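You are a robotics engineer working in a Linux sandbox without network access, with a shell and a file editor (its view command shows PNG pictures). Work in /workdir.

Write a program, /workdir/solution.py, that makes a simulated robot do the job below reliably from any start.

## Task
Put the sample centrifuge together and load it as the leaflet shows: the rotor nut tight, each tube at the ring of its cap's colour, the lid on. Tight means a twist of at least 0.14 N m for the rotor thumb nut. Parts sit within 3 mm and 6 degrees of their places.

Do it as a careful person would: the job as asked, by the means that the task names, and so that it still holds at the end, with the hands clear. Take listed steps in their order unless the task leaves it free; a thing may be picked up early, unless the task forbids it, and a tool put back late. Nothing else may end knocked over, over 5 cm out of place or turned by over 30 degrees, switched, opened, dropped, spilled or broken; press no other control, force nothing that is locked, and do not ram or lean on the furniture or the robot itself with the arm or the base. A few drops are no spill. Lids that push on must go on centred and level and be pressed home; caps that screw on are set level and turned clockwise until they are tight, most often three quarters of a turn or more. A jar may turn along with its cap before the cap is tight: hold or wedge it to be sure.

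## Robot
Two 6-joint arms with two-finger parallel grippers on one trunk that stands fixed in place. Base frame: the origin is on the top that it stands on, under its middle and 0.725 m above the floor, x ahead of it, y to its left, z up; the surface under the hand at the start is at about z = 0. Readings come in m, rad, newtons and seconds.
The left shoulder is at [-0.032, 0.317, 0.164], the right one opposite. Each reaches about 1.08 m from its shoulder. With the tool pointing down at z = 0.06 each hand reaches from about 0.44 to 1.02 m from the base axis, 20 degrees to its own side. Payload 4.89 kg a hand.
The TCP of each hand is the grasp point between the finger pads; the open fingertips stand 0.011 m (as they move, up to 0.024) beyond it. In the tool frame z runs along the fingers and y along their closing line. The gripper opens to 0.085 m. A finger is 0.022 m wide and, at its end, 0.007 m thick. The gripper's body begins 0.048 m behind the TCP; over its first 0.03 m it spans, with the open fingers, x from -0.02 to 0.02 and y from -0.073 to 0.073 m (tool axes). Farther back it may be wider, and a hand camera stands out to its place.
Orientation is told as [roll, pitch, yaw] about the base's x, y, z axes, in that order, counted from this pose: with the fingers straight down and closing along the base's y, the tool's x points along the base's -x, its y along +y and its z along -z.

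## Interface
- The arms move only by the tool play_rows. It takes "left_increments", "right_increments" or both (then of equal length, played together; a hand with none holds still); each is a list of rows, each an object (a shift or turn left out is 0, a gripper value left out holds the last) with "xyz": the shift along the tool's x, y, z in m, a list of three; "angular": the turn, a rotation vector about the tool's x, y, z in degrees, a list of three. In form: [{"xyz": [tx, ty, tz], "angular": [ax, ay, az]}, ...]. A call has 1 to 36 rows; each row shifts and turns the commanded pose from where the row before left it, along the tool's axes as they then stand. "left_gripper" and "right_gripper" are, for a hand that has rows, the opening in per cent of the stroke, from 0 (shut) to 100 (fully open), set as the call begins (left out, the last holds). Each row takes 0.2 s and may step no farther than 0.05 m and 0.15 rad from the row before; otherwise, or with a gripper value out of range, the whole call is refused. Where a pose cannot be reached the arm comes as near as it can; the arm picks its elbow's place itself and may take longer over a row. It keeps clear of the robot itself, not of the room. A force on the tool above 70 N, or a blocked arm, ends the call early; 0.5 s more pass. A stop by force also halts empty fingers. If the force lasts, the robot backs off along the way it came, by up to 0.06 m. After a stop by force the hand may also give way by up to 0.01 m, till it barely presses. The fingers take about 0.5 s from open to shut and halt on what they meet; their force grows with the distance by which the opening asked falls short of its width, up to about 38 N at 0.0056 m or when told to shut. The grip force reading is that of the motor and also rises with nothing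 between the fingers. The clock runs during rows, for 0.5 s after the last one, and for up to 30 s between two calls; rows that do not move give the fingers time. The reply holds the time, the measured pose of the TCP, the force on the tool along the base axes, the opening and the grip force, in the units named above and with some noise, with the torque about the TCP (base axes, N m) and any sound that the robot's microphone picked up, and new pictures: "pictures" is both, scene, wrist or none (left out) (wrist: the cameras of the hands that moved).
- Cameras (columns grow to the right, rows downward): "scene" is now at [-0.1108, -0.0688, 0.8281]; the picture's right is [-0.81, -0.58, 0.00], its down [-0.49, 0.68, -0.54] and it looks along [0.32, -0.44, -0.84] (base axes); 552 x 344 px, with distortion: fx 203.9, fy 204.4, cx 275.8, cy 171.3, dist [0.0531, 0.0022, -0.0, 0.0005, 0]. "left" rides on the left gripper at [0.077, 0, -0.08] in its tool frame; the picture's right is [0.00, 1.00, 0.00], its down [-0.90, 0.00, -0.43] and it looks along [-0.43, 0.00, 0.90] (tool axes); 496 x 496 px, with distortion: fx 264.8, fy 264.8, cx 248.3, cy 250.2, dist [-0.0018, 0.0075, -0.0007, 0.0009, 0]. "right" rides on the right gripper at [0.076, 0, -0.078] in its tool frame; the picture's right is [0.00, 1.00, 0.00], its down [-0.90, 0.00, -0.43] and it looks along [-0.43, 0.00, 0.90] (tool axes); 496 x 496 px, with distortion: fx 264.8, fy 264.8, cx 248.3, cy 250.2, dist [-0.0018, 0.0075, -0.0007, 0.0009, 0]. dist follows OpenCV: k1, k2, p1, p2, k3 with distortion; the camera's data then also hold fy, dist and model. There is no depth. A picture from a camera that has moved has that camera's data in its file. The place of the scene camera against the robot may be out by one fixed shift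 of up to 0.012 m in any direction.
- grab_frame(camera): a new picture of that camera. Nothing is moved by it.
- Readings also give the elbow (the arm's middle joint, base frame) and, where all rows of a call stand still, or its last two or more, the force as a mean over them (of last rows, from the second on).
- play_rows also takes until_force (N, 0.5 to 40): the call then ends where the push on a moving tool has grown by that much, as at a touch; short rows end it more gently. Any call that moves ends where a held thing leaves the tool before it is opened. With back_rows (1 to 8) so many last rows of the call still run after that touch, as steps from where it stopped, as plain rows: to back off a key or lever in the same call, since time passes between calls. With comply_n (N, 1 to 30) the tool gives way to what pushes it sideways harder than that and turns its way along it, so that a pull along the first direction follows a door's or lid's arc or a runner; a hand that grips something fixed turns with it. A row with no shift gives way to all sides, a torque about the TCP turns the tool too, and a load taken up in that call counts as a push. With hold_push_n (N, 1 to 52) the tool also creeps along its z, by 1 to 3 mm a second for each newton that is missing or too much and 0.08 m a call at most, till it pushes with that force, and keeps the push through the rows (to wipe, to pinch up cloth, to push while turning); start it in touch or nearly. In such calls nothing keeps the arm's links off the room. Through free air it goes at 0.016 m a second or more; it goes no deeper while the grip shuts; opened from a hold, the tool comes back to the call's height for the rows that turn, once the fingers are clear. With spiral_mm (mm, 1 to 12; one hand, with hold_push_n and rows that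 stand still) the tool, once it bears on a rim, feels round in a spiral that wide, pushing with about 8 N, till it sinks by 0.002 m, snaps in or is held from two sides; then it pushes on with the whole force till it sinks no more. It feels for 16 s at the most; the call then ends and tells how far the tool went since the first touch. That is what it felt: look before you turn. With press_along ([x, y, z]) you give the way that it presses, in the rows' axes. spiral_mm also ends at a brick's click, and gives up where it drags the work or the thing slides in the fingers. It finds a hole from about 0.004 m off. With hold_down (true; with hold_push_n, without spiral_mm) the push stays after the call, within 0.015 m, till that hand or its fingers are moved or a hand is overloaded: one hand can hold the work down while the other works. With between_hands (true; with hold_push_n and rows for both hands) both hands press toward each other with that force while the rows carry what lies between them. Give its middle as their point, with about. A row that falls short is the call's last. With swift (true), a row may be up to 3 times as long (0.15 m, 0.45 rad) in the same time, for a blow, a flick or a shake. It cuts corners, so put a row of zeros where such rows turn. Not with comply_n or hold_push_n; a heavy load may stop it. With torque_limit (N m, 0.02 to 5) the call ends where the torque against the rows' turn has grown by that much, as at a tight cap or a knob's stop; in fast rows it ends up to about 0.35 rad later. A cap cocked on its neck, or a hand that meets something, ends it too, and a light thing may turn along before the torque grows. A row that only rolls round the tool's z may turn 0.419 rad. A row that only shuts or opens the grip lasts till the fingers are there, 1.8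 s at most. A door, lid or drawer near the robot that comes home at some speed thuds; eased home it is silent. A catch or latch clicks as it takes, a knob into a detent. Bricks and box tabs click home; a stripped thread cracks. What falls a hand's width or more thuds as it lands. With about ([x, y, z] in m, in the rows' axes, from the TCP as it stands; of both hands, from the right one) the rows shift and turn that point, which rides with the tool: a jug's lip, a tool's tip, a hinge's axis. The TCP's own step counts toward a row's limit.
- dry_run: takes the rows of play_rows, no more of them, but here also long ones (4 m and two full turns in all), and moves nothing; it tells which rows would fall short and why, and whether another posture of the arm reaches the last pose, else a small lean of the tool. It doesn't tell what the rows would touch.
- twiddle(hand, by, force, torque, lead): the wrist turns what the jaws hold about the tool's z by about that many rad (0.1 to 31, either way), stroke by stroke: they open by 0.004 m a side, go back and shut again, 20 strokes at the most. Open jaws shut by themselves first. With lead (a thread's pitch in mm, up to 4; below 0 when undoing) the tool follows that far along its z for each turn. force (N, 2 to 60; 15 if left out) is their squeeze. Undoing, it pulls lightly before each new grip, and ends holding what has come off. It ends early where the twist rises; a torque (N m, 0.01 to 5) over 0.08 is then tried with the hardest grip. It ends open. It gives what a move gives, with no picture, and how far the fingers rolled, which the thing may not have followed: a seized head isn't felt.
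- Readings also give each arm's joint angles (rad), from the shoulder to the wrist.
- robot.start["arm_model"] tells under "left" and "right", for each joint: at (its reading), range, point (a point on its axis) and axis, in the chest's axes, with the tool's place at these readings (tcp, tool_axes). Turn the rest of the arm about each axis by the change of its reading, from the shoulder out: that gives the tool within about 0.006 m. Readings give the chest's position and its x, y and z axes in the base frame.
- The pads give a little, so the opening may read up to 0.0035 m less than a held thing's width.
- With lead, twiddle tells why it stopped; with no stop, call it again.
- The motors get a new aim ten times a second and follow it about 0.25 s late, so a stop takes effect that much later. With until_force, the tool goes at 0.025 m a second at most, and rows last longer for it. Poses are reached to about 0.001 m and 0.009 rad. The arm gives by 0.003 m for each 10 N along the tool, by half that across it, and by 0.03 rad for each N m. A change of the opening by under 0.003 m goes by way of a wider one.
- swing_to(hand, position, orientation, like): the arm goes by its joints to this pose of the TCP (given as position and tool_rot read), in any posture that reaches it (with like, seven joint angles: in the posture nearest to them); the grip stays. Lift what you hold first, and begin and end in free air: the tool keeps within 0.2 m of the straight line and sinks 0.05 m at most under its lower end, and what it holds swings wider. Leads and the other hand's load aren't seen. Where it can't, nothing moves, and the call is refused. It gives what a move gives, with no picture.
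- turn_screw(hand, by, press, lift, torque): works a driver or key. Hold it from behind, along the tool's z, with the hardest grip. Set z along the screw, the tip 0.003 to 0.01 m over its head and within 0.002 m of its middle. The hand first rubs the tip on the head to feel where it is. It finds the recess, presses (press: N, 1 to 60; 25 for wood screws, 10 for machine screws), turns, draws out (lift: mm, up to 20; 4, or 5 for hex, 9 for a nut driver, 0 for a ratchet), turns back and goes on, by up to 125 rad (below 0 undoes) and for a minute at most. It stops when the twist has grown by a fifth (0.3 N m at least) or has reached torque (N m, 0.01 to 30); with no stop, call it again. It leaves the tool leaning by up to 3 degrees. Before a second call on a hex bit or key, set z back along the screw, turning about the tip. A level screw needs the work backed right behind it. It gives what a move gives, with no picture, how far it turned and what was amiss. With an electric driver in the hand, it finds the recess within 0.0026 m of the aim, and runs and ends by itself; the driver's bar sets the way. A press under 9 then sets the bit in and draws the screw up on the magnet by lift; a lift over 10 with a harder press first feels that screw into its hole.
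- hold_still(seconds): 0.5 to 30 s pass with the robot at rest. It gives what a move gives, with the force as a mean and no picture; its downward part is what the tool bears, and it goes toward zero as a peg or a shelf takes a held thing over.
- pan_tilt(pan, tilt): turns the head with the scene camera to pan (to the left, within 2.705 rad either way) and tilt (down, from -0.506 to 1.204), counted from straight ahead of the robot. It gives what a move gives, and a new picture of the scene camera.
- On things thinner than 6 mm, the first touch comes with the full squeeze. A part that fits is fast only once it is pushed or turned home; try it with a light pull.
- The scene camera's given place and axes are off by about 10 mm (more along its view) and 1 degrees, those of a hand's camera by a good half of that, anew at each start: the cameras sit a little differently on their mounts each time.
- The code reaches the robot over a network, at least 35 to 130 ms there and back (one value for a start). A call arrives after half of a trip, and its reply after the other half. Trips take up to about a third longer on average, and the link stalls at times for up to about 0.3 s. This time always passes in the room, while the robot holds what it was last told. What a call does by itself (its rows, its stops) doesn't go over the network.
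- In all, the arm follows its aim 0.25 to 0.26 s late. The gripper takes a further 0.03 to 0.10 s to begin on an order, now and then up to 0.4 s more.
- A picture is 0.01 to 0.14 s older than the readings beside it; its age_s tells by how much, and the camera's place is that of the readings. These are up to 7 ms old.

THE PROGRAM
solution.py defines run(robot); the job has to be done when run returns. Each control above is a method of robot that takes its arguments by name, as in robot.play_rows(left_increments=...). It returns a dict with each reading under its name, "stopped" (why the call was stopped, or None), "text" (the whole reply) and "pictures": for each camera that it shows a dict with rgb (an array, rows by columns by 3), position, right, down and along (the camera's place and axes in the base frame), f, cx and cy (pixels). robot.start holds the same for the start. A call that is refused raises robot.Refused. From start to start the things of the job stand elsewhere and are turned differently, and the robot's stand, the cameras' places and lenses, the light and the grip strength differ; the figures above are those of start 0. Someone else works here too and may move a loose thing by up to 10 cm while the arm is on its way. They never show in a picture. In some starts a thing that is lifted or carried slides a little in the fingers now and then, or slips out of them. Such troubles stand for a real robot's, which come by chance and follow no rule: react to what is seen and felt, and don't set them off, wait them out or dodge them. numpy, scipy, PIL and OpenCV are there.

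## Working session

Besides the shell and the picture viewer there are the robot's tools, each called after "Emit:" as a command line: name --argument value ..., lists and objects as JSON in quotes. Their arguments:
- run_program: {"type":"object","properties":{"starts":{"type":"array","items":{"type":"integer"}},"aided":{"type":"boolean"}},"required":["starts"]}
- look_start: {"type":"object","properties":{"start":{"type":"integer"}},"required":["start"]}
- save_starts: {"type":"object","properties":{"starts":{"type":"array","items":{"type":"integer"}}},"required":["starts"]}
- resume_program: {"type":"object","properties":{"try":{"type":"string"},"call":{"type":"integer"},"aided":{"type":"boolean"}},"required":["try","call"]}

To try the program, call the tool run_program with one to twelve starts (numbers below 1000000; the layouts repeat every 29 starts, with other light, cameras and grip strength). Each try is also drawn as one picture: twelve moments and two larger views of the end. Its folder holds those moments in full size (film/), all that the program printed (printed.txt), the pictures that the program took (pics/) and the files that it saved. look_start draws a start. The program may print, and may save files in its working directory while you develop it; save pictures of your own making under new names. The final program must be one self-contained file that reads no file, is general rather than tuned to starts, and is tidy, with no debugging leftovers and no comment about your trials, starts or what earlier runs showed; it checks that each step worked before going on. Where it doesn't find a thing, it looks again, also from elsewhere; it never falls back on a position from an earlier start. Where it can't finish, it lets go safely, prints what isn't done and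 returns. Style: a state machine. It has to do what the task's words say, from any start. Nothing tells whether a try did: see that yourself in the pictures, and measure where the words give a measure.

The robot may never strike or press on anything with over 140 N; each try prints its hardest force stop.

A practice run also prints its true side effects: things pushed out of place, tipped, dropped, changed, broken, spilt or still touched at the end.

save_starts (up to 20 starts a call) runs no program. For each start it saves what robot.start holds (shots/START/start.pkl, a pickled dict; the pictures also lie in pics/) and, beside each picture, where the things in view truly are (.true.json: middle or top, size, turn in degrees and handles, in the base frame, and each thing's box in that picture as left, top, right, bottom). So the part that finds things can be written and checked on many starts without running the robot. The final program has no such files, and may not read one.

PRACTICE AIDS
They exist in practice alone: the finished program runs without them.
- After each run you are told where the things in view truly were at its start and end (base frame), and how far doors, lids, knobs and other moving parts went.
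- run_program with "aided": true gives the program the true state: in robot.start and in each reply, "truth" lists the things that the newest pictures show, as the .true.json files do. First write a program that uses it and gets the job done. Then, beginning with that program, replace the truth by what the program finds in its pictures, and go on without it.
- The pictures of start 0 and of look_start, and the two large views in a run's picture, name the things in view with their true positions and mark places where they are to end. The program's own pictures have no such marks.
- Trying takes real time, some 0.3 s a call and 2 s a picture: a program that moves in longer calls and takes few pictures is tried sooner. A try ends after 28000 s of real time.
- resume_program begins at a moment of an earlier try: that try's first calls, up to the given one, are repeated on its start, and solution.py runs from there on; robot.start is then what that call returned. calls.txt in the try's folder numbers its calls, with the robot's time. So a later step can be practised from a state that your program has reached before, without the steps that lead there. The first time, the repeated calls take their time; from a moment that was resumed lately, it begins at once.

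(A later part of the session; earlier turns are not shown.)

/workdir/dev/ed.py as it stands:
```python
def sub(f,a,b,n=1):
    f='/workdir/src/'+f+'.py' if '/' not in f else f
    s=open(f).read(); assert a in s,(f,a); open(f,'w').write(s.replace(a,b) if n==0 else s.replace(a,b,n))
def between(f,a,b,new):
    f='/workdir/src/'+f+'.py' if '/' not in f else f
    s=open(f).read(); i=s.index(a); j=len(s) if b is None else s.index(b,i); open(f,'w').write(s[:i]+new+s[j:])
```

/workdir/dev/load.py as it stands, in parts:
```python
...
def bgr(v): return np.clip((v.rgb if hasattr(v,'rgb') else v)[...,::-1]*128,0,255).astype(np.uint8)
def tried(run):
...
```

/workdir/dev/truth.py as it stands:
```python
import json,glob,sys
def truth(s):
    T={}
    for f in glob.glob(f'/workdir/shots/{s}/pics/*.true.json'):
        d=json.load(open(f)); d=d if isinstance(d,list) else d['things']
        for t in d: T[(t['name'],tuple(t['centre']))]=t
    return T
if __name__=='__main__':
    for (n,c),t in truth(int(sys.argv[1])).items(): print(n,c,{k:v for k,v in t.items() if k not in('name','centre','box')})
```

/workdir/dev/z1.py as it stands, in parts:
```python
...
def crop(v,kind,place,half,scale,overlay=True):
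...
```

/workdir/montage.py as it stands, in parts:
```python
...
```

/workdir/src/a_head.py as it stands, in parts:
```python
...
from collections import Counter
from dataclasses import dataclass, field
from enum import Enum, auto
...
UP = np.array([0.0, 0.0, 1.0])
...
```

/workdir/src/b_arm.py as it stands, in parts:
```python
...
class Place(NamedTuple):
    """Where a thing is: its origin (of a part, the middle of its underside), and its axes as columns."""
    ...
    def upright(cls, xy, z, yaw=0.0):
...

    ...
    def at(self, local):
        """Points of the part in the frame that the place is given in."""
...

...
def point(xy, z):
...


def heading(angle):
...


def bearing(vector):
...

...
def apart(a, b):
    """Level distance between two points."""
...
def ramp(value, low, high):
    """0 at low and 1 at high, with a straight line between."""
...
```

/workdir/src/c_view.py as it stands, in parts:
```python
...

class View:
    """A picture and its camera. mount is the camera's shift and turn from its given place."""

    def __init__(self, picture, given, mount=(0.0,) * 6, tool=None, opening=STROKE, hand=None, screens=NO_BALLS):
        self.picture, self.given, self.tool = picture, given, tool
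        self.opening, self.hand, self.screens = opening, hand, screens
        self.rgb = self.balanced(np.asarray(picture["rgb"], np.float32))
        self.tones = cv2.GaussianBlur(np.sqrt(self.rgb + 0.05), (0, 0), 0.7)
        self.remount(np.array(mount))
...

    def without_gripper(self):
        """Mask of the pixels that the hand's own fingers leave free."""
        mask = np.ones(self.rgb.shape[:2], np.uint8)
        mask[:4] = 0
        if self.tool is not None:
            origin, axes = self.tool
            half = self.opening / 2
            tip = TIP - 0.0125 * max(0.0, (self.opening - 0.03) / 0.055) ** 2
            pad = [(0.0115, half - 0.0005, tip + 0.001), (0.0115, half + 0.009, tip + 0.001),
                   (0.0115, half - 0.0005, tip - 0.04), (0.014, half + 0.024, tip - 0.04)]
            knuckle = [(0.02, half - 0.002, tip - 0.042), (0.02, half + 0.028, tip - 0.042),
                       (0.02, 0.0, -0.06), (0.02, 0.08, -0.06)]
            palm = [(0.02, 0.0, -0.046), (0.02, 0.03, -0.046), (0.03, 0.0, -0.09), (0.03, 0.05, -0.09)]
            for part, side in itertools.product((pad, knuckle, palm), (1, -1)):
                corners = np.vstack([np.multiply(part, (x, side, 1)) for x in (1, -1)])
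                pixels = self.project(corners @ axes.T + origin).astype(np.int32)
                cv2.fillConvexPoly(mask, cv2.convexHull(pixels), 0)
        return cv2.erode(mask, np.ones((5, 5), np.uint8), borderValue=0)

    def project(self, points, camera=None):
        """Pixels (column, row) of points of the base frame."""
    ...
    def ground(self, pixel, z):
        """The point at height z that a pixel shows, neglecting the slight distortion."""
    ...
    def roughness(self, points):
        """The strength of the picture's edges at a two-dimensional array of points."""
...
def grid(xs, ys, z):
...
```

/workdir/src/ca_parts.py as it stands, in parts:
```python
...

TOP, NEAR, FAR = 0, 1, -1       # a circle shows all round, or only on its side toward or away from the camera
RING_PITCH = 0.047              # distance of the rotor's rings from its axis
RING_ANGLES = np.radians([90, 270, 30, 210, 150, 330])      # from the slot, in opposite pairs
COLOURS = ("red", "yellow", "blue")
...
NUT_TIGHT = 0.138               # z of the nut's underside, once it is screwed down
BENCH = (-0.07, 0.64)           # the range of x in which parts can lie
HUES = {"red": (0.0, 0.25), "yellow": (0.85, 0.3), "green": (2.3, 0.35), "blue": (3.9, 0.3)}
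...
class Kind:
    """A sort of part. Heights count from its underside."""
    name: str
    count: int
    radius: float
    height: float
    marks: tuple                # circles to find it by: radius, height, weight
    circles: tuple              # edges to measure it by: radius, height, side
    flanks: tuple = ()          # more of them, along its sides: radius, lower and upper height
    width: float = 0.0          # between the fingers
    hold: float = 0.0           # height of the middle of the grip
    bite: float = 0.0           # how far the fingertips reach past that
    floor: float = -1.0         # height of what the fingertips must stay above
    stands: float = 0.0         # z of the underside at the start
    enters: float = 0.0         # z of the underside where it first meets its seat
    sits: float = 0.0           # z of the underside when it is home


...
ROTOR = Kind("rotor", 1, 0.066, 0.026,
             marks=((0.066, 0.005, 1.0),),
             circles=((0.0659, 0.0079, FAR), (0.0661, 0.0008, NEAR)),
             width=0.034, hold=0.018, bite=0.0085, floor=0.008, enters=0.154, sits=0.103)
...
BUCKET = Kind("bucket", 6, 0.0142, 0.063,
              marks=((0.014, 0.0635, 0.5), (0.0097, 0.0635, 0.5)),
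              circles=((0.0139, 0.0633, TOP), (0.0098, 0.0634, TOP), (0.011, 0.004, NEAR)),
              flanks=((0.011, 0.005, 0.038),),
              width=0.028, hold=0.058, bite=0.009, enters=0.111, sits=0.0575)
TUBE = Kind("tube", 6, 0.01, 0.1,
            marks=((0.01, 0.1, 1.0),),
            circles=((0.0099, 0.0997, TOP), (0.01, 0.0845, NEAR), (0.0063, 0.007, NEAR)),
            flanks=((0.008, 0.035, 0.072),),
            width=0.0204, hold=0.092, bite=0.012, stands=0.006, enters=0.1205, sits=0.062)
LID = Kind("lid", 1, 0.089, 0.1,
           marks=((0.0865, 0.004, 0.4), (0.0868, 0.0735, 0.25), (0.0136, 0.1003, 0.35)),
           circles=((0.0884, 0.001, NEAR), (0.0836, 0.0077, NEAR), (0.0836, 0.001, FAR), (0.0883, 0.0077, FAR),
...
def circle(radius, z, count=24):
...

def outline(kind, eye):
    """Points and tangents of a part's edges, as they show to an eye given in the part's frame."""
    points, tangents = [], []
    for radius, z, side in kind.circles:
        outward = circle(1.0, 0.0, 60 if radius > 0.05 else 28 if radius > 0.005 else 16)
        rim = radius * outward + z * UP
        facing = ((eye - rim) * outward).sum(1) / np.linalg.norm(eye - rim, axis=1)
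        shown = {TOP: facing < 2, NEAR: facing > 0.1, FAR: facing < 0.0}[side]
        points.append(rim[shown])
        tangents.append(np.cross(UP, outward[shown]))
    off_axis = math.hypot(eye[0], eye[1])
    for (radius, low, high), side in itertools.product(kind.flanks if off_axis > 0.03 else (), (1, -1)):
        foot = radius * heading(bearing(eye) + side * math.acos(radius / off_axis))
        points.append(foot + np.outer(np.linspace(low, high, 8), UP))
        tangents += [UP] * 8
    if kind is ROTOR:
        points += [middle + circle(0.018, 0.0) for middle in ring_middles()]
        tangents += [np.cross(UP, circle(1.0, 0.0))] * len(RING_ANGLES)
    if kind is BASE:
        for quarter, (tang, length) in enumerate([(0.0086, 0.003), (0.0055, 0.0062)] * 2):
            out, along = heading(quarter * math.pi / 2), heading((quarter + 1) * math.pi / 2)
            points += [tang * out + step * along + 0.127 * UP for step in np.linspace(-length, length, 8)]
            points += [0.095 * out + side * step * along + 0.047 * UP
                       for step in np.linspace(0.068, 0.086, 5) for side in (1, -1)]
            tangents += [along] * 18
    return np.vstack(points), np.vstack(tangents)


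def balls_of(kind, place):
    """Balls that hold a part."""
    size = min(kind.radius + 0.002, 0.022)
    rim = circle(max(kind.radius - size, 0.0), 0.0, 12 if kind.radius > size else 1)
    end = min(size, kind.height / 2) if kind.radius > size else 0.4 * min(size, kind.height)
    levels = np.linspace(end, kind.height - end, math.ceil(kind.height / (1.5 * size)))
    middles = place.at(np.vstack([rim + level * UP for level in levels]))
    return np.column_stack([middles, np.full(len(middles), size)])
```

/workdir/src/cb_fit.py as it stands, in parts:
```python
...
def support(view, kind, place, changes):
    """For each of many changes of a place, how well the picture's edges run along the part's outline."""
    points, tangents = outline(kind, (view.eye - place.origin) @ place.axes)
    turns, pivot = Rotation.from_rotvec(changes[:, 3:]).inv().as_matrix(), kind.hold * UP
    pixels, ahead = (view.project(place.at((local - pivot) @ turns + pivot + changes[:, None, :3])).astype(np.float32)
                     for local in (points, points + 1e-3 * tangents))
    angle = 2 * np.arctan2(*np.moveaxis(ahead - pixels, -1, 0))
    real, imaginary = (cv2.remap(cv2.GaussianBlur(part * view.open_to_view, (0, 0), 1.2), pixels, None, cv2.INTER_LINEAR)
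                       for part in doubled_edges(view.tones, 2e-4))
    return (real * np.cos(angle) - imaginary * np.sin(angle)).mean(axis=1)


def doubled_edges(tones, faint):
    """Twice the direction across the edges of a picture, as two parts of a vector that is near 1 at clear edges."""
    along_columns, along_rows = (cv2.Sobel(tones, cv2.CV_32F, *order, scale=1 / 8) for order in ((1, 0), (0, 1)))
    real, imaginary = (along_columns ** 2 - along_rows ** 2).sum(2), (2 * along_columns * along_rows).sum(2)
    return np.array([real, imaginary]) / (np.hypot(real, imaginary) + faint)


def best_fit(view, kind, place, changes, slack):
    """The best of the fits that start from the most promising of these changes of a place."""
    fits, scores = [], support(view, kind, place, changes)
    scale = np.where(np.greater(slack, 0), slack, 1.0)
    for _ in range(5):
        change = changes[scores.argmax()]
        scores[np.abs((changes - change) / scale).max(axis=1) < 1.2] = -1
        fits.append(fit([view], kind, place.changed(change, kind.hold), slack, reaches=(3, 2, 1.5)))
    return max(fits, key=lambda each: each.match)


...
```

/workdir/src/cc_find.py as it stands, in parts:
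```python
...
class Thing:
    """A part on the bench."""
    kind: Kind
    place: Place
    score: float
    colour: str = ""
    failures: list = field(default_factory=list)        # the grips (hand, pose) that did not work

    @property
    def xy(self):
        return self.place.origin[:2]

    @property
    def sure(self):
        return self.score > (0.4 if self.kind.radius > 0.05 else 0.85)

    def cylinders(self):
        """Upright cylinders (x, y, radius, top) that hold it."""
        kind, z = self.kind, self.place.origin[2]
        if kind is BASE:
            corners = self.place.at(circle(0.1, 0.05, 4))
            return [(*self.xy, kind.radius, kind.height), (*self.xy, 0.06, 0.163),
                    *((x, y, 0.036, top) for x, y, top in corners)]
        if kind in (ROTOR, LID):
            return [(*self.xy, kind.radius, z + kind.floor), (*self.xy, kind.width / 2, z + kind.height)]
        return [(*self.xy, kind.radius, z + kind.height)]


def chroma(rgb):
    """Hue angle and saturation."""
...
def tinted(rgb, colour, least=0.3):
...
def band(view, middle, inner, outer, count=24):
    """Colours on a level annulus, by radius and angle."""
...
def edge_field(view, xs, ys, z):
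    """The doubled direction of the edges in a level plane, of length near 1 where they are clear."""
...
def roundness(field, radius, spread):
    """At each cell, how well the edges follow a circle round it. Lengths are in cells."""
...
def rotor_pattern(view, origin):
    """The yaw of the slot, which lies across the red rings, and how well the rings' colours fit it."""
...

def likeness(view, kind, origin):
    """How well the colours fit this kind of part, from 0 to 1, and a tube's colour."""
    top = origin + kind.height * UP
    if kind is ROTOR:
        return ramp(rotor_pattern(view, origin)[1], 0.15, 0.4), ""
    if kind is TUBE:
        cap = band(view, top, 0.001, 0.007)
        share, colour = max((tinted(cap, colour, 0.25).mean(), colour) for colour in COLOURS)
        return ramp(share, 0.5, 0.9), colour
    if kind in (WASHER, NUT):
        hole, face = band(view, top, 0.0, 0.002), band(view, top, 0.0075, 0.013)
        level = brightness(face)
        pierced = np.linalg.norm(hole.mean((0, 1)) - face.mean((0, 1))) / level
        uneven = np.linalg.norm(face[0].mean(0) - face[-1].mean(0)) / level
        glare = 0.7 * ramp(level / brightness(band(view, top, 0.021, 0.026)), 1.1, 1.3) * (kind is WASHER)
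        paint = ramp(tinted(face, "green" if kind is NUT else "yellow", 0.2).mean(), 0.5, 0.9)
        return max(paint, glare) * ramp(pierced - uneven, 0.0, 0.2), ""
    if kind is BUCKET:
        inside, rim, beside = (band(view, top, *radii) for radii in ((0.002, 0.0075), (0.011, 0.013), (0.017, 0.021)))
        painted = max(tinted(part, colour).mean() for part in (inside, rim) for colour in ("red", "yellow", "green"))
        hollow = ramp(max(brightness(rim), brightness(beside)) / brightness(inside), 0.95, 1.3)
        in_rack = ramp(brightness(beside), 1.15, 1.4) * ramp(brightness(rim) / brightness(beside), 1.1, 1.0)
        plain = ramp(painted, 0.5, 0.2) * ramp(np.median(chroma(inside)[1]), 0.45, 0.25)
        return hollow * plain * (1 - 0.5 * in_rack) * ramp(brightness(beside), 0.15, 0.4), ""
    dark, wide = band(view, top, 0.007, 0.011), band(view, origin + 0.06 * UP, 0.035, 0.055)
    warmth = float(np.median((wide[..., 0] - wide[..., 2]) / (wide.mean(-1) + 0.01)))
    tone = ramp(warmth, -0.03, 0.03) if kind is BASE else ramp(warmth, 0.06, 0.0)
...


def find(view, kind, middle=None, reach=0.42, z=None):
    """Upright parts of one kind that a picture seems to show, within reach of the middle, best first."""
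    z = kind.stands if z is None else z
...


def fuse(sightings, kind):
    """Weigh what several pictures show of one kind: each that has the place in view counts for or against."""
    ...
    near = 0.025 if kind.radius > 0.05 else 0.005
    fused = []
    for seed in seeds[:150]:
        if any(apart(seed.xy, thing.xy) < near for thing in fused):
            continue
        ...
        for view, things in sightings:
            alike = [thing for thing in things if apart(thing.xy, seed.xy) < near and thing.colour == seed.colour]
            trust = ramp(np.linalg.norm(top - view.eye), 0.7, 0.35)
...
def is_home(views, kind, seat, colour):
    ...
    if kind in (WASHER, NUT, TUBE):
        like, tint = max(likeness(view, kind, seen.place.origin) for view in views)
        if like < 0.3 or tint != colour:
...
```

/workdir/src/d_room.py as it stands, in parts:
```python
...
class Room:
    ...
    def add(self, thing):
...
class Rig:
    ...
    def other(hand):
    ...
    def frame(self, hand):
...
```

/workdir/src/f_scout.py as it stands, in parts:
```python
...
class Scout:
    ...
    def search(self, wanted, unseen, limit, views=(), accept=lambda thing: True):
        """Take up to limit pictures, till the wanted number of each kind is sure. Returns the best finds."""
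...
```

View /workdir/m.png

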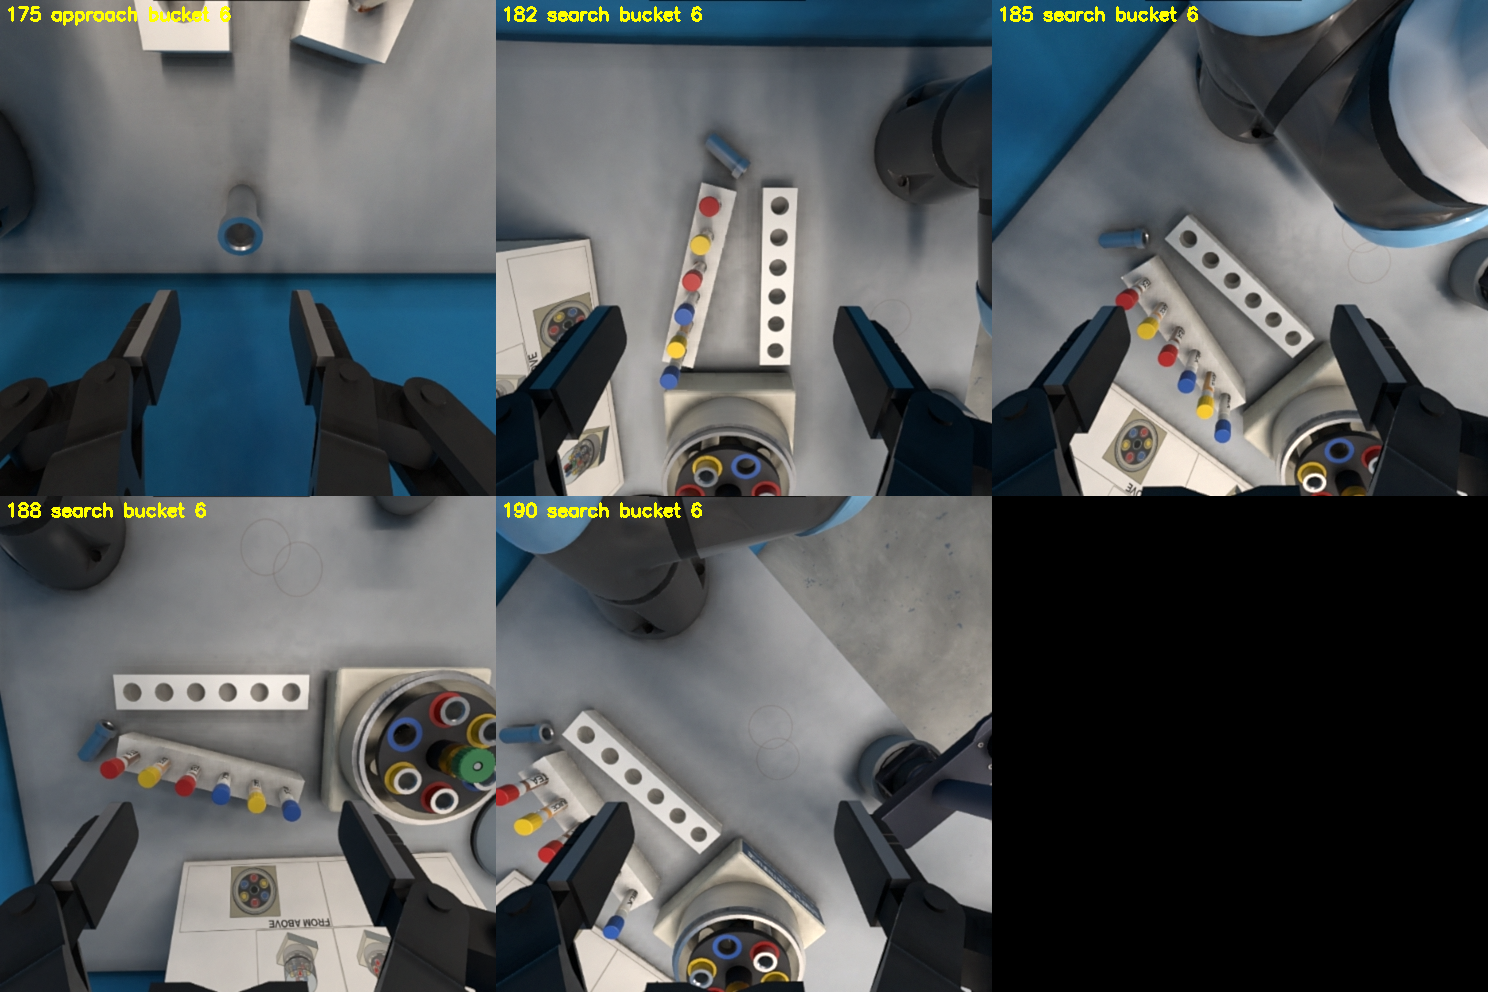

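```bash
cd /workdir/dev; cat h.py | head -30; python3 - <<'E'
import glob,re,collections
D=collections.defaultdict(list)
for f in glob.glob('/workdir/runs/02[12]_*/log.txt'):
    L=[l for l in open(f) if not l.startswith('    #')]
    for i,l in enumerate(L):
        if l.startswith('APPROACH'):
            j=i+1; m=[]
            while L[j].startswith('  '):
                x=re.search(r'fit (\w+).*match ([\d.]+)',L[j]); j+=1
                if x: m.append(float(x[2])); k=x[1]
            if m and L[j].startswith('GRIP'): D[k].append(max(m))
for k,v in D.items(): print(k,len(v),sorted(v)[:12])
E
```

```text
import pickle
np.set_printoptions(precision=4,suppress=True,linewidth=160)
def P(x,y,z,yaw=0,pitch=0): return Pose(np.array([x,y,z],float),math.radians(yaw),math.radians(pitch))
class X:
    def __init__(s,robot,wall=-0.58):
        s.room=Room(); s.room.wall=wall; s.room.leaflet_foot=0.48; s.rig=Rig(robot,s.room); s.robot=robot
    def say(s,tag,h,rep,text=False):
        r=s.rig; p=r.pose(h)
        print(tag,p.p,'yaw %.1f pit %.1f'%(math.degrees(p.yaw),math.degrees(p.pitch)),'w',r.width(h),'F',rep[h+'_force'],'T',rep[h+'_ft_torque'],(rep['stopped'] or '')[:90])
        if text: print('   ',' | '.join(l for l in rep['text'].split('\n') if not l.startswith(('left_','right_','chest','head','time','truth')))[:600])
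    def snap(s,name,h):
        rep=s.rig.play(h,[],rest=2,pictures='wrist')
        pickle.dump({'pictures':rep['pictures'],'tool':s.rig.frame(h),'w':s.rig.width(h),'truth':rep.get('truth')},open(name+'.pkl','wb'))
        cv2.imwrite(name+'.png',rep['pictures'][h]['rgb'][...,::-1])
        return rep
    def pick(s,h,g,w0,w1=0,up=0.1):
        r=s.rig
        r.travel(h,g.shifted(-0.08*g.axes[:,2]),w0)
        rep=r.slide(h,g,0.015,rest=2); s.say('at',h,rep)
        rep=r.play(h,[],w1,rest=4); s.say('shut',h,rep)
        rep=r.slide(h,g.shifted(up*UP),0.015,rest=3); s.say('up',h,rep)
rotor 10 [0.97, 0.97, 0.97, 0.97, 0.97, 0.98, 0.98, 0.98, 0.99, 0.99]
washer 19 [0.85, 0.87, 0.87, 0.87, 0.89, 0.89, 0.89, 0.91, 0.92, 0.94, 0.96, 0.96]
nut 11 [0.57, 0.62, 0.64, 0.68, 0.69, 0.72, 0.9, 0.93, 0.98, 1.0, 1.0]
bucket 41 [0.41, 0.59, 0.62, 0.63, 0.65, 0.68, 0.68, 0.69, 0.7, 0.73, 0.73, 0.75]
tube 24 [0.51, 0.54, 0.55, 0.57, 0.58, 0.62, 0.62, 0.63, 0.63, 0.65, 0.65, 0.67]
lid 4 [0.54, 0.67, 0.71, 0.71]
```

```bash
cd /workdir/dev; python3 - <<'E'
from load import *
vs={v.m['n']:v for v in tried('022_start35')}
ims=[]
for n in (182,185,188,190):
    v=vs[n]; c=v.project(np.array([.334,-.407,.012])).astype(int); im=cv2.copyMakeBorder(bgr(v),50,50,50,50,0)
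    ims.append(cv2.resize(im[c[1]+10:c[1]+90,c[0]+10:c[0]+90],None,fx=4,fy=4,interpolation=cv2.INTER_CUBIC))
cv2.imwrite('/workdir/m.png',np.hstack(ims))
E
```

```text
(no output)
```

View /workdir/m.png

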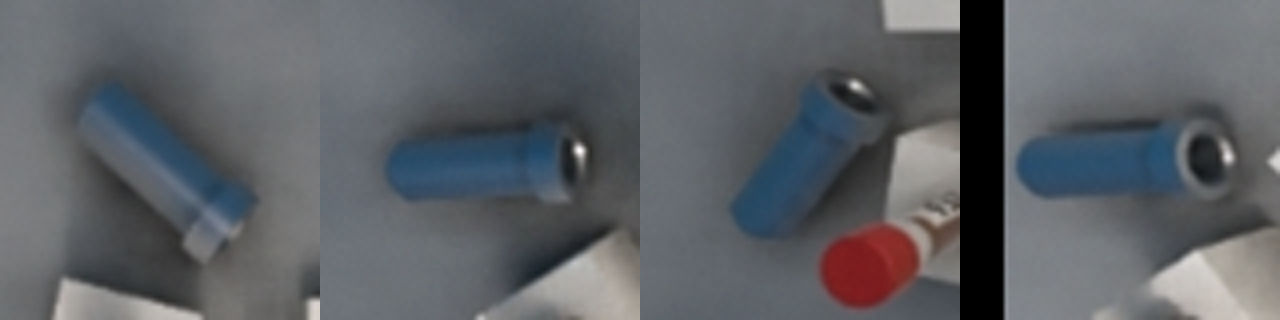

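```bash
cd /workdir/dev; python3 - <<'E'
from truth import truth
import collections
D=collections.defaultdict(set)
for s in range(29):
    for (n,c),t in truth(s).items(): D[n].add((tuple(t.get('size',())),))
for n,v in D.items(): print(n,len(v),sorted(v)[-1])
E
cat ../runs/022_start37/printed.txt | tail -5
```

```text
rotor 1 ((0.132, 0.132, 0.026),)
clamp washer 1 ((0.032, 0.03, 0.009),)
steel bucket 1 ((0.028, 0.027, 0.063),)
red capped tube 1 ((0.02, 0.02, 0.1),)
blue capped tube 1 ((0.02, 0.02, 0.1),)
yellow capped tube 1 ((0.02, 0.02, 0.1),)
dome lid 1 ((0.177, 0.177, 0.1),)
rotor thumb nut 1 ((0.032, 0.03, 0.016),)
centrifuge leaflet 1 ((0.42, 0.193, 0.265),)
centrifuge base 1 ((0.19, 0.19, 0.154),)
rice jar 1 ((0.066, 0.066, 0.095),)
tube holder 1 ((0.25, 0.044, 0.042),)
cocoa jar 1 ((0.066, 0.066, 0.095),)
lentils jar 1 ((0.066, 0.066, 0.095),)
bucket holder 1 ((0.25, 0.044, 0.032),)
Done: the centrifuge is loaded and shut.
calls 302 time 924.8 pics 69 cpu 108
```

View /workdir/runs/022_start37/film.png

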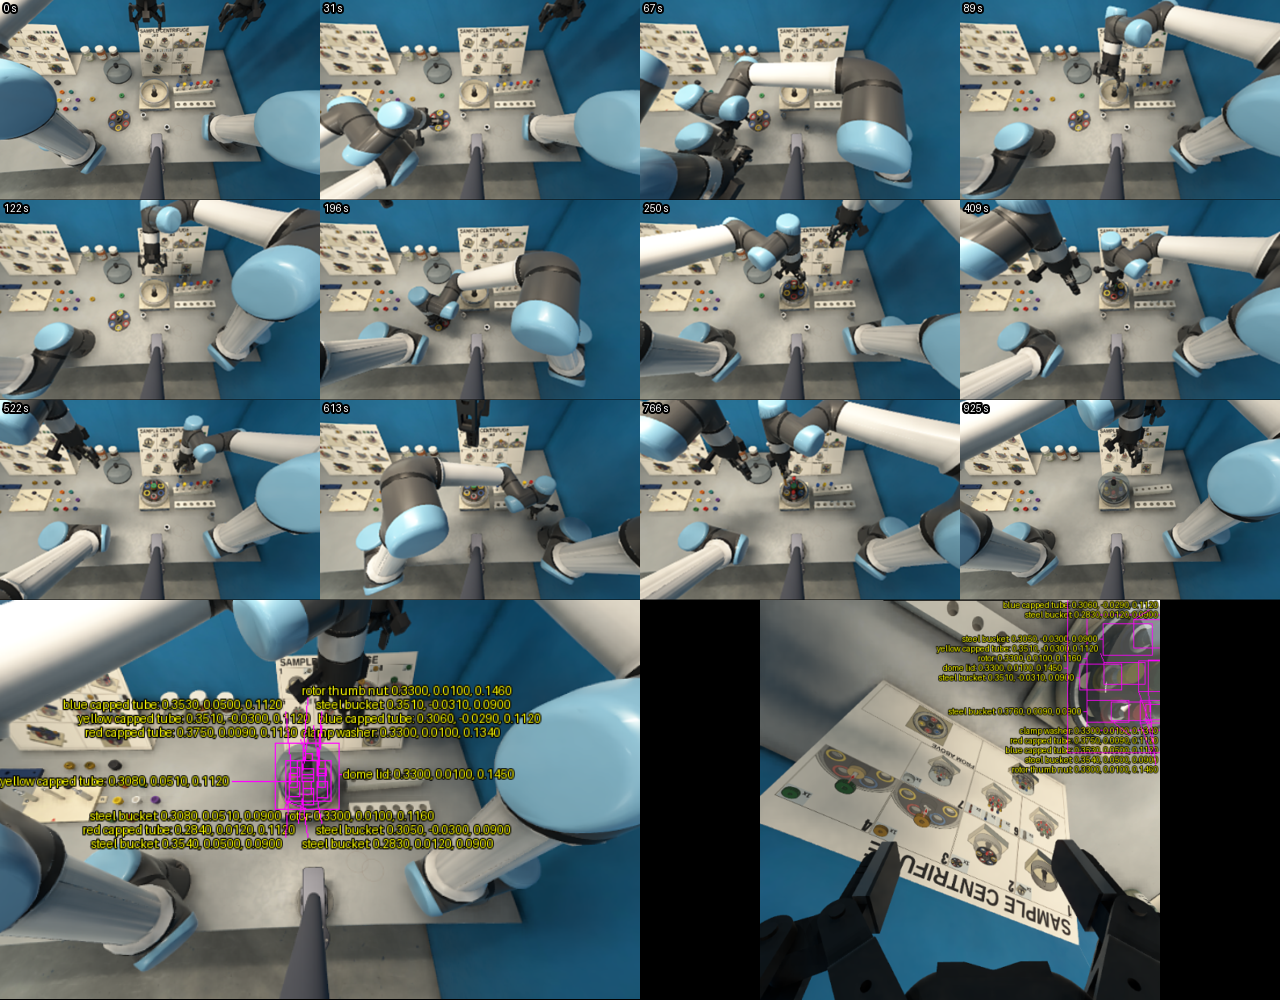

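```bash
cd /workdir; cp -r src dev/src_022; cd dev; cat > p.py <<'E'
from ed import *
# ---- parts
sub('ca_parts','''TOP, NEAR, FAR = 0, 1, -1       # a circle shows all round, or only on its side toward or away from the camera
''','''TOP, HOLE, NEAR, FAR = range(4)     # a circle is a top's rim or a hole's, or shows on the side toward or off the camera
''')
sub('ca_parts','''    width: float = 0.0          # between the fingers
''','''    profile: tuple = ()         # of a part that can fall over: its circles and flanks as they show from the side
    lies: tuple = ()            # of such a part when it lies: z of the middle of its underside, and its axis's lean
    width: float = 0.0          # between the fingers
''')
sub('ca_parts','''              circles=((0.0139, 0.0633, TOP), (0.0098, 0.0634, TOP), (0.011, 0.004, NEAR)),
              flanks=((0.011, 0.005, 0.038),),
''','''              circles=((0.0139, 0.0633, TOP), (0.0098, 0.0634, HOLE), (0.011, 0.004, NEAR)),
              flanks=((0.011, 0.005, 0.038),),
              profile=(((0.0139, 0.0633, TOP), (0.0098, 0.0634, HOLE), (0.0139, 0.053, NEAR), (0.01, 0.0005, NEAR)),
                       ((0.011, 0.003, 0.048), (0.0139, 0.055, 0.0615))),
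              lies=(0.0108, 1.515),
''')
sub('ca_parts','''            flanks=((0.008, 0.035, 0.072),),
''','''            flanks=((0.008, 0.035, 0.072),),
            profile=(((0.0099, 0.0997, TOP), (0.01, 0.0845, NEAR)), ((0.008, 0.01, 0.078), (0.01, 0.087, 0.098))),
            lies=(0.0078, 1.545),
''')
between('ca_parts','def outline(','    if kind is ROTOR:\n        points +=','''def outline(kind, eye):
    """Points and tangents of a part's edges, as they show to an eye given in the part's frame."""
    points, tangents = [], []
    off_axis = math.hypot(eye[0], eye[1])
    circles, flanks = kind.circles, kind.flanks
    if kind.profile and eye[2] - kind.height < 0.45 * off_axis:
        circles, flanks = kind.profile
    for radius, z, side in circles:
        outward = circle(1.0, 0.0, 60 if radius > 0.05 else 28 if radius > 0.005 else 16)
        rim = radius * outward + z * UP
        facing = ((eye - rim) * outward).sum(1) / np.linalg.norm(eye - rim, axis=1)
        from_above = np.full(len(rim), eye[2] - z > 0.2 * off_axis)
        shown = {TOP: from_above | (facing > 0.1), HOLE: from_above, NEAR: facing > 0.1, FAR: facing < 0.0}[side]
        points.append(rim[shown])
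        tangents.append(np.cross(UP, outward[shown]))
    for (radius, low, high), side in itertools.product(flanks if off_axis > 0.03 else (), (1, -1)):
        foot = radius * heading(bearing(eye) + side * math.acos(radius / off_axis))
        points.append(foot + np.outer(np.linspace(low, high, 2 + int((high - low) / 0.0053)), UP))
        tangents += [UP] * len(points[-1])
''')
sub('ca_parts','''def balls_of(kind, place):''','''def lying_place(kind, xy, yaw):
    """The place of a part that lies with its middle at this point and its top toward this bearing."""
    z, lean = kind.lies
    axes = Rotation.from_euler("ZY", [yaw, lean]).as_matrix()
    return Place(point(np.subtract(xy[:2], kind.height / 2 * axes[:2, 2]), z), axes)


def at_rest(kind, place):
    """The nearest place in which a part stands or lies on the bench."""
    if place.axes[2, 2] < 0.5:
        return lying_place(kind, place.at(kind.height / 2 * UP), bearing(place.axes[:, 2]))
    return Place.upright(place.origin, kind.stands, place.yaw)


def balls_of(kind, place):''')
# ---- finding
sub('cc_find','''    failures: list = field(default_factory=list)        # the grips (hand, pose) that did not work

    @property
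    def xy(self):
        return self.place.origin[:2]
''','''
    @property
    def xy(self):
        return self.place.at(self.kind.height / 2 * UP)[:2]

    @property
    def lying(self):
        return self.place.axes[2, 2] < 0.5
''')
sub('cc_find','''        return [(*self.xy, kind.radius, z + kind.height)]
''','''        if self.lying:
            axis = self.place.at(np.outer(np.linspace(0.005, kind.height - 0.005, 6), UP))
            return [(x, y, kind.radius, 2 * kind.radius) for x, y, _ in axis]
        return [(*self.xy, kind.radius, z + kind.height)]
''')
sub('a_head','from dataclasses import dataclass, field','from dataclasses import dataclass')
sub('cc_find','''def likeness(view, kind, origin):
    """How well the colours fit this kind of part, from 0 to 1, and a tube's colour."""
    top = origin + kind.height * UP
''','''def cap_colour(colours):
    """How clearly these colours are those of a tube's cap, from 0 to 1, and of which."""
    share, colour = max((tinted(colours, colour, 0.25).mean(), colour) for colour in COLOURS)
    return ramp(share, 0.5, 0.9), colour


def unpainted(*parts):
    """1 if these colours may be those of bare steel, which mirrors grey and the walls' blue."""
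    return ramp(max(tinted(part, colour).mean() for part in parts for colour in ("red", "yellow", "green")), 0.5, 0.2)


def likeness(view, kind, place):
    """How well the colours fit this kind of part, from 0 to 1, and a tube's colour."""
    origin, top = place.origin, place.at(kind.height * UP)
    if place.axes[2, 2] < 0.5:
        colours = view.colours(place.at(grid([0.0], np.linspace(-0.005, 0.005, 5), 0.0)
                                        + np.linspace(-0.004, 0.004, 5)[:, None, None] * UP + kind.hold * UP))[0]
        return cap_colour(colours) if kind is TUBE else (unpainted(colours), "")
''')
sub('cc_find','''        cap = band(view, top, 0.001, 0.007)
        share, colour = max((tinted(cap, colour, 0.25).mean(), colour) for colour in COLOURS)
        return ramp(share, 0.5, 0.9), colour
''','''        return cap_colour(band(view, top, 0.001, 0.007))
''')
sub('cc_find','''        painted = max(tinted(part, colour).mean() for part in (inside, rim) for colour in ("red", "yellow", "green"))
''','')
sub('cc_find','''        plain = ramp(painted, 0.5, 0.2) * ramp(np.median(chroma(inside)[1]), 0.45, 0.25)
''','''        grey_inside, grey_rim = (ramp(np.median(chroma(part)[1]), 0.45, 0.25) for part in (inside, rim))
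        plain = unpainted(inside, rim) * max(grey_inside, 0.8 * grey_rim, 0.6)
''')
between('cc_find','def find(view','def fuse(','''def window(middle, reach, step):
    """x and y of a square grid round a point, as far as it lies over the bench."""
    span = np.arange(-reach, reach + step, step)
    xs = middle[0] + span
    return xs[(xs > BENCH[0]) & (xs < BENCH[1])], middle[1] + span


def peaks(scores, spacing, least):
    """The cells where the scores peak, best first."""
    cells = np.argwhere((scores == maximum_filter(scores, int(spacing) | 1)) & (scores > least))
    return cells[np.argsort(-scores[tuple(cells.T)])]


def find(view, kind, middle=None, reach=0.42, z=None):
    """Upright parts of one kind that a picture seems to show, within reach of the middle, best first."""
    z = kind.stands if z is None else z
    middle = view.ground((248, 220), z) if middle is None else middle
    step = 0.0025 if kind.radius > 0.05 else 0.0014 if reach > 0.2 else 0.001
    xs, ys = window(middle, reach + kind.radius + 0.004, step)
    if len(xs) < 3:
        return []
    fields = {height: edge_field(view, xs, ys, z + height) for height in {mark[1] for mark in kind.marks}}
    scores = sum(share * roundness(fields[height], radius / step, 0.8) for radius, height, share in kind.marks)
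    things = []
    for i, j in peaks(scores, kind.radius / step, 0.22)[:80]:
        place = Place.upright((xs[i], ys[j]), z)
        if apart(place.origin, middle) <= reach and np.linalg.norm(place.origin - view.eye) < 0.62:
            like, colour = likeness(view, kind, place)
            if like * scores[i, j] > 0.2:
                yaw = rotor_pattern(view, place.origin)[0] if kind is ROTOR else 0.0
                things.append(Thing(kind, Place.upright(place.origin, z, yaw), like * float(scores[i, j]), colour))
    return sorted(things, key=lambda thing: -thing.score)


def likeness_of_profile(field, kind, yaw, step):
    """At each cell, how well the edges follow the profile of a part that lies there."""
    place, reach = lying_place(kind, (0, 0), yaw), math.ceil(0.5 * kind.height / step) + 8
    points, tangents = outline(kind, (UP - place.origin) @ place.axes)
    cells = np.rint(place.at(points * (1, 1.08, 1))[:, :2] / step).astype(int) + reach
    along = (tangents @ place.axes.T)[:, :2]
    angle = 2 * np.arctan2(-along[:, 1], along[:, 0])
    total = 0.0
    for part, wave in zip(field, (np.cos, np.sin)):
        kernel = np.zeros((2 * reach + 1, 2 * reach + 1), np.float32)
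        np.add.at(kernel, tuple(cells.T), wave(angle) / len(cells))
        total += cv2.filter2D(part, -1, cv2.GaussianBlur(kernel, (0, 0), 0.8), borderType=cv2.BORDER_CONSTANT)
    return total


def find_lying(view, kind, middle=None, reach=0.3):
    """Parts of one kind that a picture seems to show fallen over, within reach of the middle, best first."""
    middle, step = view.eye if middle is None else middle, 0.0014
    xs, ys = window(middle, reach + kind.height / 2, step)
    if not kind.lies or len(xs) < 3:
        return []
    field = edge_field(view, xs, ys, kind.radius)
    yaws = np.radians(np.arange(0, 360, 7.5))
    scores = np.array([likeness_of_profile(field, kind, yaw, step) for yaw in yaws])
    guesses = []
    for i, j in peaks(scores.max(axis=0), 7, 0.25)[:150]:
        for yaw in yaws[scores[:, i, j].argmax()] + np.array([0, math.pi]):
            place = lying_place(kind, (xs[i], ys[j]), yaw)
            like, colour = likeness(view, kind, place)
            if like > 0.5 and apart((xs[i], ys[j]), middle) <= reach:
                guesses.append(Thing(kind, place, like, colour))
    things = []
    for guess in guesses[:12]:
        seen = remeasured(view, guess)
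        if seen.match > 0.45 and seen.shown > 0.7:
            things.append(Thing(kind, seen.place, guess.score * (2 * seen.match - 0.65), guess.colour))
    return sorted(things, key=lambda thing: -thing.score)


def remeasured(view, thing):
    """The best fit of a thing within a few millimetres of its supposed place."""
    kind, steps = thing.kind, np.linspace(-0.005, 0.005, 11)
    if thing.lying:
        spans, slack = (0, steps, steps, 30 * steps, 0, 0), (0, 0.002, 0.002, 0.06, 0, 0)
    else:
        spans, slack = (steps, steps, 0, 0, 0, 0), (0.002, 0.002, 0, 0, 0, 0.05 * (kind is ROTOR))
    seen = best_fit(view, kind, thing.place, np.stack(np.meshgrid(*spans), axis=-1).reshape(-1, 6), slack)
    like, colour = likeness(view, kind, seen.place) if kind is TUBE else (1.0, "")
    return seen._replace(place=at_rest(kind, seen.place), match=seen.match * (like > 0 and colour == thing.colour))


''')
sub('cc_find','''        if any(apart(seed.xy, thing.xy) < near for thing in fused):''','''        if any(same(seed, thing) for thing in fused):''')
sub('cc_find','''    fused = []
    for seed in seeds[:150]:''','''
    def same(one, other):
        return apart(one.place.origin, other.place.origin) < near and one.lying == other.lying

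    fused = []
    for seed in seeds[:150]:''')
sub('cc_find','''if apart(thing.xy, seed.xy) < near and thing.colour == seed.colour]''','''if same(thing, seed) and thing.colour == seed.colour]''')
sub('cc_find','''max(likeness(view, kind, seen.place.origin) for view in views)''','''max(likeness(view, kind, seen.place) for view in views)''')
sub('ca_parts','BENCH = (-0.07, 0.64)           # the range of x in which parts can lie','BENCH = (-0.1, 0.72)            # the range of x that the bench covers')
E
python3 p.py; cat > t27.py <<'E'
from load import *
import time
vs={v.m['n']:v for v in tried('022_start35')}
ims=[]; S=[]
for n in (182,185,188,190):
    v=vs[n]; t0=time.time(); F=find_lying(v,BUCKET); S.append((v,F+find(v,BUCKET)))
    print(n,'%.1fs'%(time.time()-t0),[(t.xy.round(4).tolist(),round(math.degrees(bearing(t.place.axes[:,2]))),round(t.score,2)) for t in F])
    print('  tube',[(t.xy.round(4).tolist(),t.colour,round(t.score,2)) for t in find_lying(v,TUBE)])
    from z1 import crop
    if F: ims.append(crop(v,BUCKET,F[0].place,40,4))
print([(t.xy.round(4).tolist(),t.lying,round(t.score,2)) for t in fuse(S,BUCKET)])
cv2.imwrite('/workdir/m.png',np.hstack(ims))
E
python3 t27.py
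```

```text
182 5.7s [([0.3345, -0.4061], 138, np.float64(0.77)), ([0.3356, -0.4068], -40, np.float64(0.43)), ([0.2638, -0.1289], 87, np.float64(0.27))]
  tube [([0.079, -0.438], 'blue', np.float64(0.31)), ([0.4103, -0.1373], 'blue', np.float64(0.25))]
185 5.4s [([0.27, -0.2128], 9, np.float64(0.33)), ([0.2595, -0.2998], -178, np.float64(0.33)), ([0.2752, -0.2327], -178, np.float64(0.26))]
  tube [([0.4146, -0.1642], 'yellow', np.float64(0.37))]
188 4.8s [([0.3872, -0.2035], 167, np.float64(0.28))]
  tube [([0.3843, 0.07], 'yellow', np.float64(0.26)), ([0.4179, -0.2414], 'red', np.float64(0.25))]
190 5.0s []
  tube [([-0.0215, 0.0197], 'blue', np.float64(0.32)), ([-0.0213, -0.0045], 'blue', np.float64(0.31)), ([-0.0014, 0.0395], 'blue', np.float64(0.24)), ([-0.0009, -0.0047], 'blue', np.float64(0.24)), ([0.023, -0.0357], 'blue', np.float64(0.22)), ([-0.004, 0.0365], 'blue', np.float64(0.16))]
[([0.3742, 0.0069], np.False_, 0.6), ([0.4008, 0.0573], np.False_, 0.54), ([0.2874, 0.0531], np.False_, 0.52), ([0.109, -0.3668], np.False_, 0.18), ([0.0136, -0.3864], np.False_, 0.13), ([0.3126, 0.1007], np.False_, 0.09), ([0.5212, -0.2003], np.False_, 0.05), ([0.0164, -0.3556], np.False_, 0.03), ([-0.041, -0.3248], np.False_, 0.02), ([0.398, 0.0867], np.False_, 0.02)]
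```

```bash
cd /workdir/dev; cat > t28.py <<'E'
from load import *
from z1 import crop
vs={v.m['n']:v for v in tried('022_start35')}
ims=[]
for n in (182,185,188,190):
    v=vs[n]; kind=BUCKET; step=.0014; T=np.array([.3345,-.4061]); xs,ys=window(v.eye,.33,step)
    field=edge_field(v,xs,ys,kind.radius); yaws=np.radians(np.arange(0,360,7.5))
    scores=np.array([likeness_of_profile(field,kind,y,step) for y in yaws]); P=peaks(scores.max(0),7,.1)
    near=[(r,round(float(scores[:,i,j].max()),2),round(math.degrees(yaws[scores[:,i,j].argmax()]))) for r,(i,j) in enumerate(P) if apart((xs[i],ys[j]),T)<.01]
    s=remeasured(v,Thing(BUCKET,lying_place(BUCKET,T,math.radians(138)),1)); s2=remeasured(v,Thing(BUCKET,lying_place(BUCKET,T,math.radians(-42)),1))
    print(n,'eye',v.eye,apart(v.eye,T),near,'top',scores.max().round(2),'match',s.match,s2.match,s.place.at(.0315*UP))
    ims.append(crop(v,BUCKET,s.place,40,4))
cv2.imwrite('/workdir/m.png',np.hstack(ims))
E
python3 t28.py
```

```text
182 eye [ 0.3154 -0.3508  0.3767] 0.05854345421555795 [(1, 0.42, 135)] top 0.45 match 0.7384615384615385 0.5692307692307692 [ 0.3345 -0.4061  0.0126]
185 eye [ 0.1795 -0.3335  0.3803] 0.1711458135009854 [(27, 0.38, 135), (31, 0.37, 90)] top 0.48 match 0.6481481481481481 0.46153846153846156 [ 0.3334 -0.4061  0.0126]
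188 eye [ 0.266  -0.1948  0.3809] 0.22207502914283517 [(36, 0.4, 142)] top 0.48 match 0.6470588235294118 0.5384615384615384 [ 0.3339 -0.4064  0.0126]
190 eye [ 0.0796 -0.2336  0.3805] 0.3077953053490172 [(41, 0.35, 128)] top 0.45 match 0.788235294117647 0.6415094339622641 [ 0.3336 -0.4067  0.0126]
```

View /workdir/m.png

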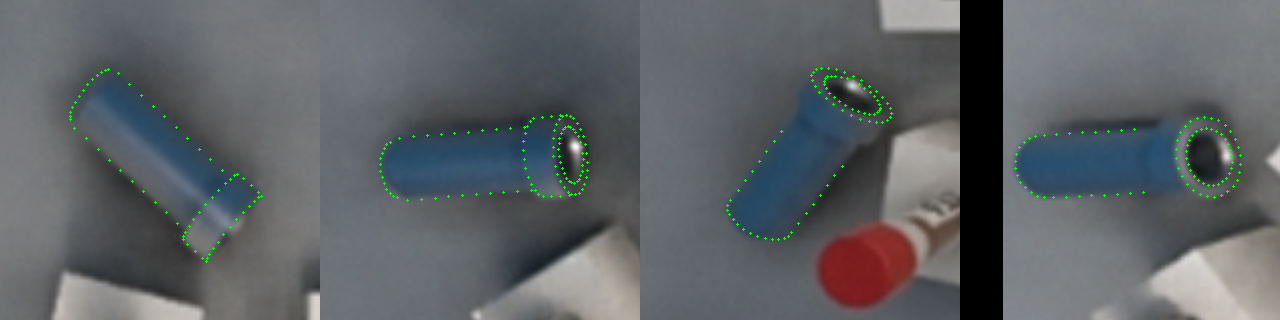

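```bash
cd /workdir/dev; cat > p.py <<'E'
from ed import *
sub('cb_fit','''    real, imaginary = (cv2.remap(cv2.GaussianBlur(part * view.open_to_view, (0, 0), 1.2), pixels, None, cv2.INTER_LINEAR)
                       for part in doubled_edges(view.tones, 2e-4))
''','''    real, imaginary = (cv2.remap(part, pixels, None, cv2.INTER_LINEAR) for part in view.edges)
''')
between('cb_fit','def doubled_edges(','def best_fit(','')
sub('c_view','class View:','''def doubled_edges(tones, faint):
    """Twice the direction across the edges of a picture, as two parts of a vector that is near 1 at clear edges."""
    along_columns, along_rows = (cv2.Sobel(tones, cv2.CV_32F, *order, scale=1 / 8) for order in ((1, 0), (0, 1)))
    real, imaginary = (along_columns ** 2 - along_rows ** 2).sum(2), (2 * along_columns * along_rows).sum(2)
    return np.array([real, imaginary]) / (np.hypot(real, imaginary) + faint)


class View:''')
sub('c_view','''    def without_gripper(self):''','''    @functools.cached_property
    def edges(self):
        return [cv2.GaussianBlur(part * self.open_to_view, (0, 0), 1.2) for part in doubled_edges(self.tones, 2e-4)]

    def without_gripper(self):''')
E
python3 p.py; cat > t28.py <<'E'
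from load import *
import time
vs={v.m['n']:v for v in tried('022_start35')}
st=np.linspace(-.0045,.0045,7); ch=np.stack(np.meshgrid(0,st,st,25*st,0,0),-1).reshape(-1,6)
for n in (182,185,188,190):
    v=vs[n]; kind=BUCKET; step=.0014; T=np.array([.3345,-.4061]); xs,ys=window(v.eye,.35,step)
    field=edge_field(v,xs,ys,kind.radius); yaws=np.radians(np.arange(0,360,7.5))
    scores=np.array([likeness_of_profile(field,kind,y,step) for y in yaws]); 
    rough=cv2.blur(np.minimum(v.roughness(grid(xs,ys,0.012)),0.2),(51,51))
    for w in (0,1,2):
        S=scores.max(0)-w*rough; P=peaks(S,9,.1)
        print('  w',w,[r for r,(i,j) in enumerate(P) if apart((xs[i],ys[j]),T)<.006],end='')
    t0=time.time(); R=[]
    for i,j in peaks(scores.max(0),9,.1)[:60]:
        for yaw in yaws[scores[:,i,j].argmax()]+np.array([0,math.pi]):
            R.append((round(float(support(v,kind,lying_place(kind,(xs[i],ys[j]),yaw),ch).max()),2),apart((xs[i],ys[j]),T)<.006,round(float(rough[i,j]),2)))
    R.sort(reverse=True); print('\n',n,time.time()-t0,R[:8],[k for k,r in enumerate(R) if r[1]])
E
python3 t28.py
```

```text
  w 0 [2]  w 1 [3]  w 2 [6]
 182 1.7601587772369385 [(0.53, False, 0.11), (0.45, False, 0.11), (0.43, True, 0.08), (0.4, False, 0.08), (0.39, False, 0.11), (0.39, False, 0.1), (0.38, False, 0.11), (0.36, False, 0.09)] [2, 9]
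  w 0 [25]  w 1 [15]  w 2 [7]
 185 1.530036449432373 [(0.52, False, 0.12), (0.47, True, 0.08), (0.46, True, 0.08), (0.44, False, 0.12), (0.42, False, 0.12), (0.39, False, 0.09), (0.36, False, 0.11), (0.35, False, 0.11)] [1, 2]
  w 0 [39]  w 1 [19]  w 2 [13]
 188 1.2803659439086914 [(0.5, True, 0.08), (0.49, True, 0.08), (0.46, False, 0.13), (0.44, False, 0.12), (0.41, False, 0.15), (0.4, False, 0.15), (0.39, False, 0.15), (0.39, False, 0.15)] [0, 1]
  w 0 [43]  w 1 [34]  w 2 [47]
 190 1.3484139442443848 [(0.55, True, 0.09), (0.44, True, 0.09), (0.36, False, 0.1), (0.35, False, 0.11), (0.35, False, 0.05), (0.34, False, 0.08), (0.32, False, 0.11), (0.31, False, 0.11)] [0, 1]
```

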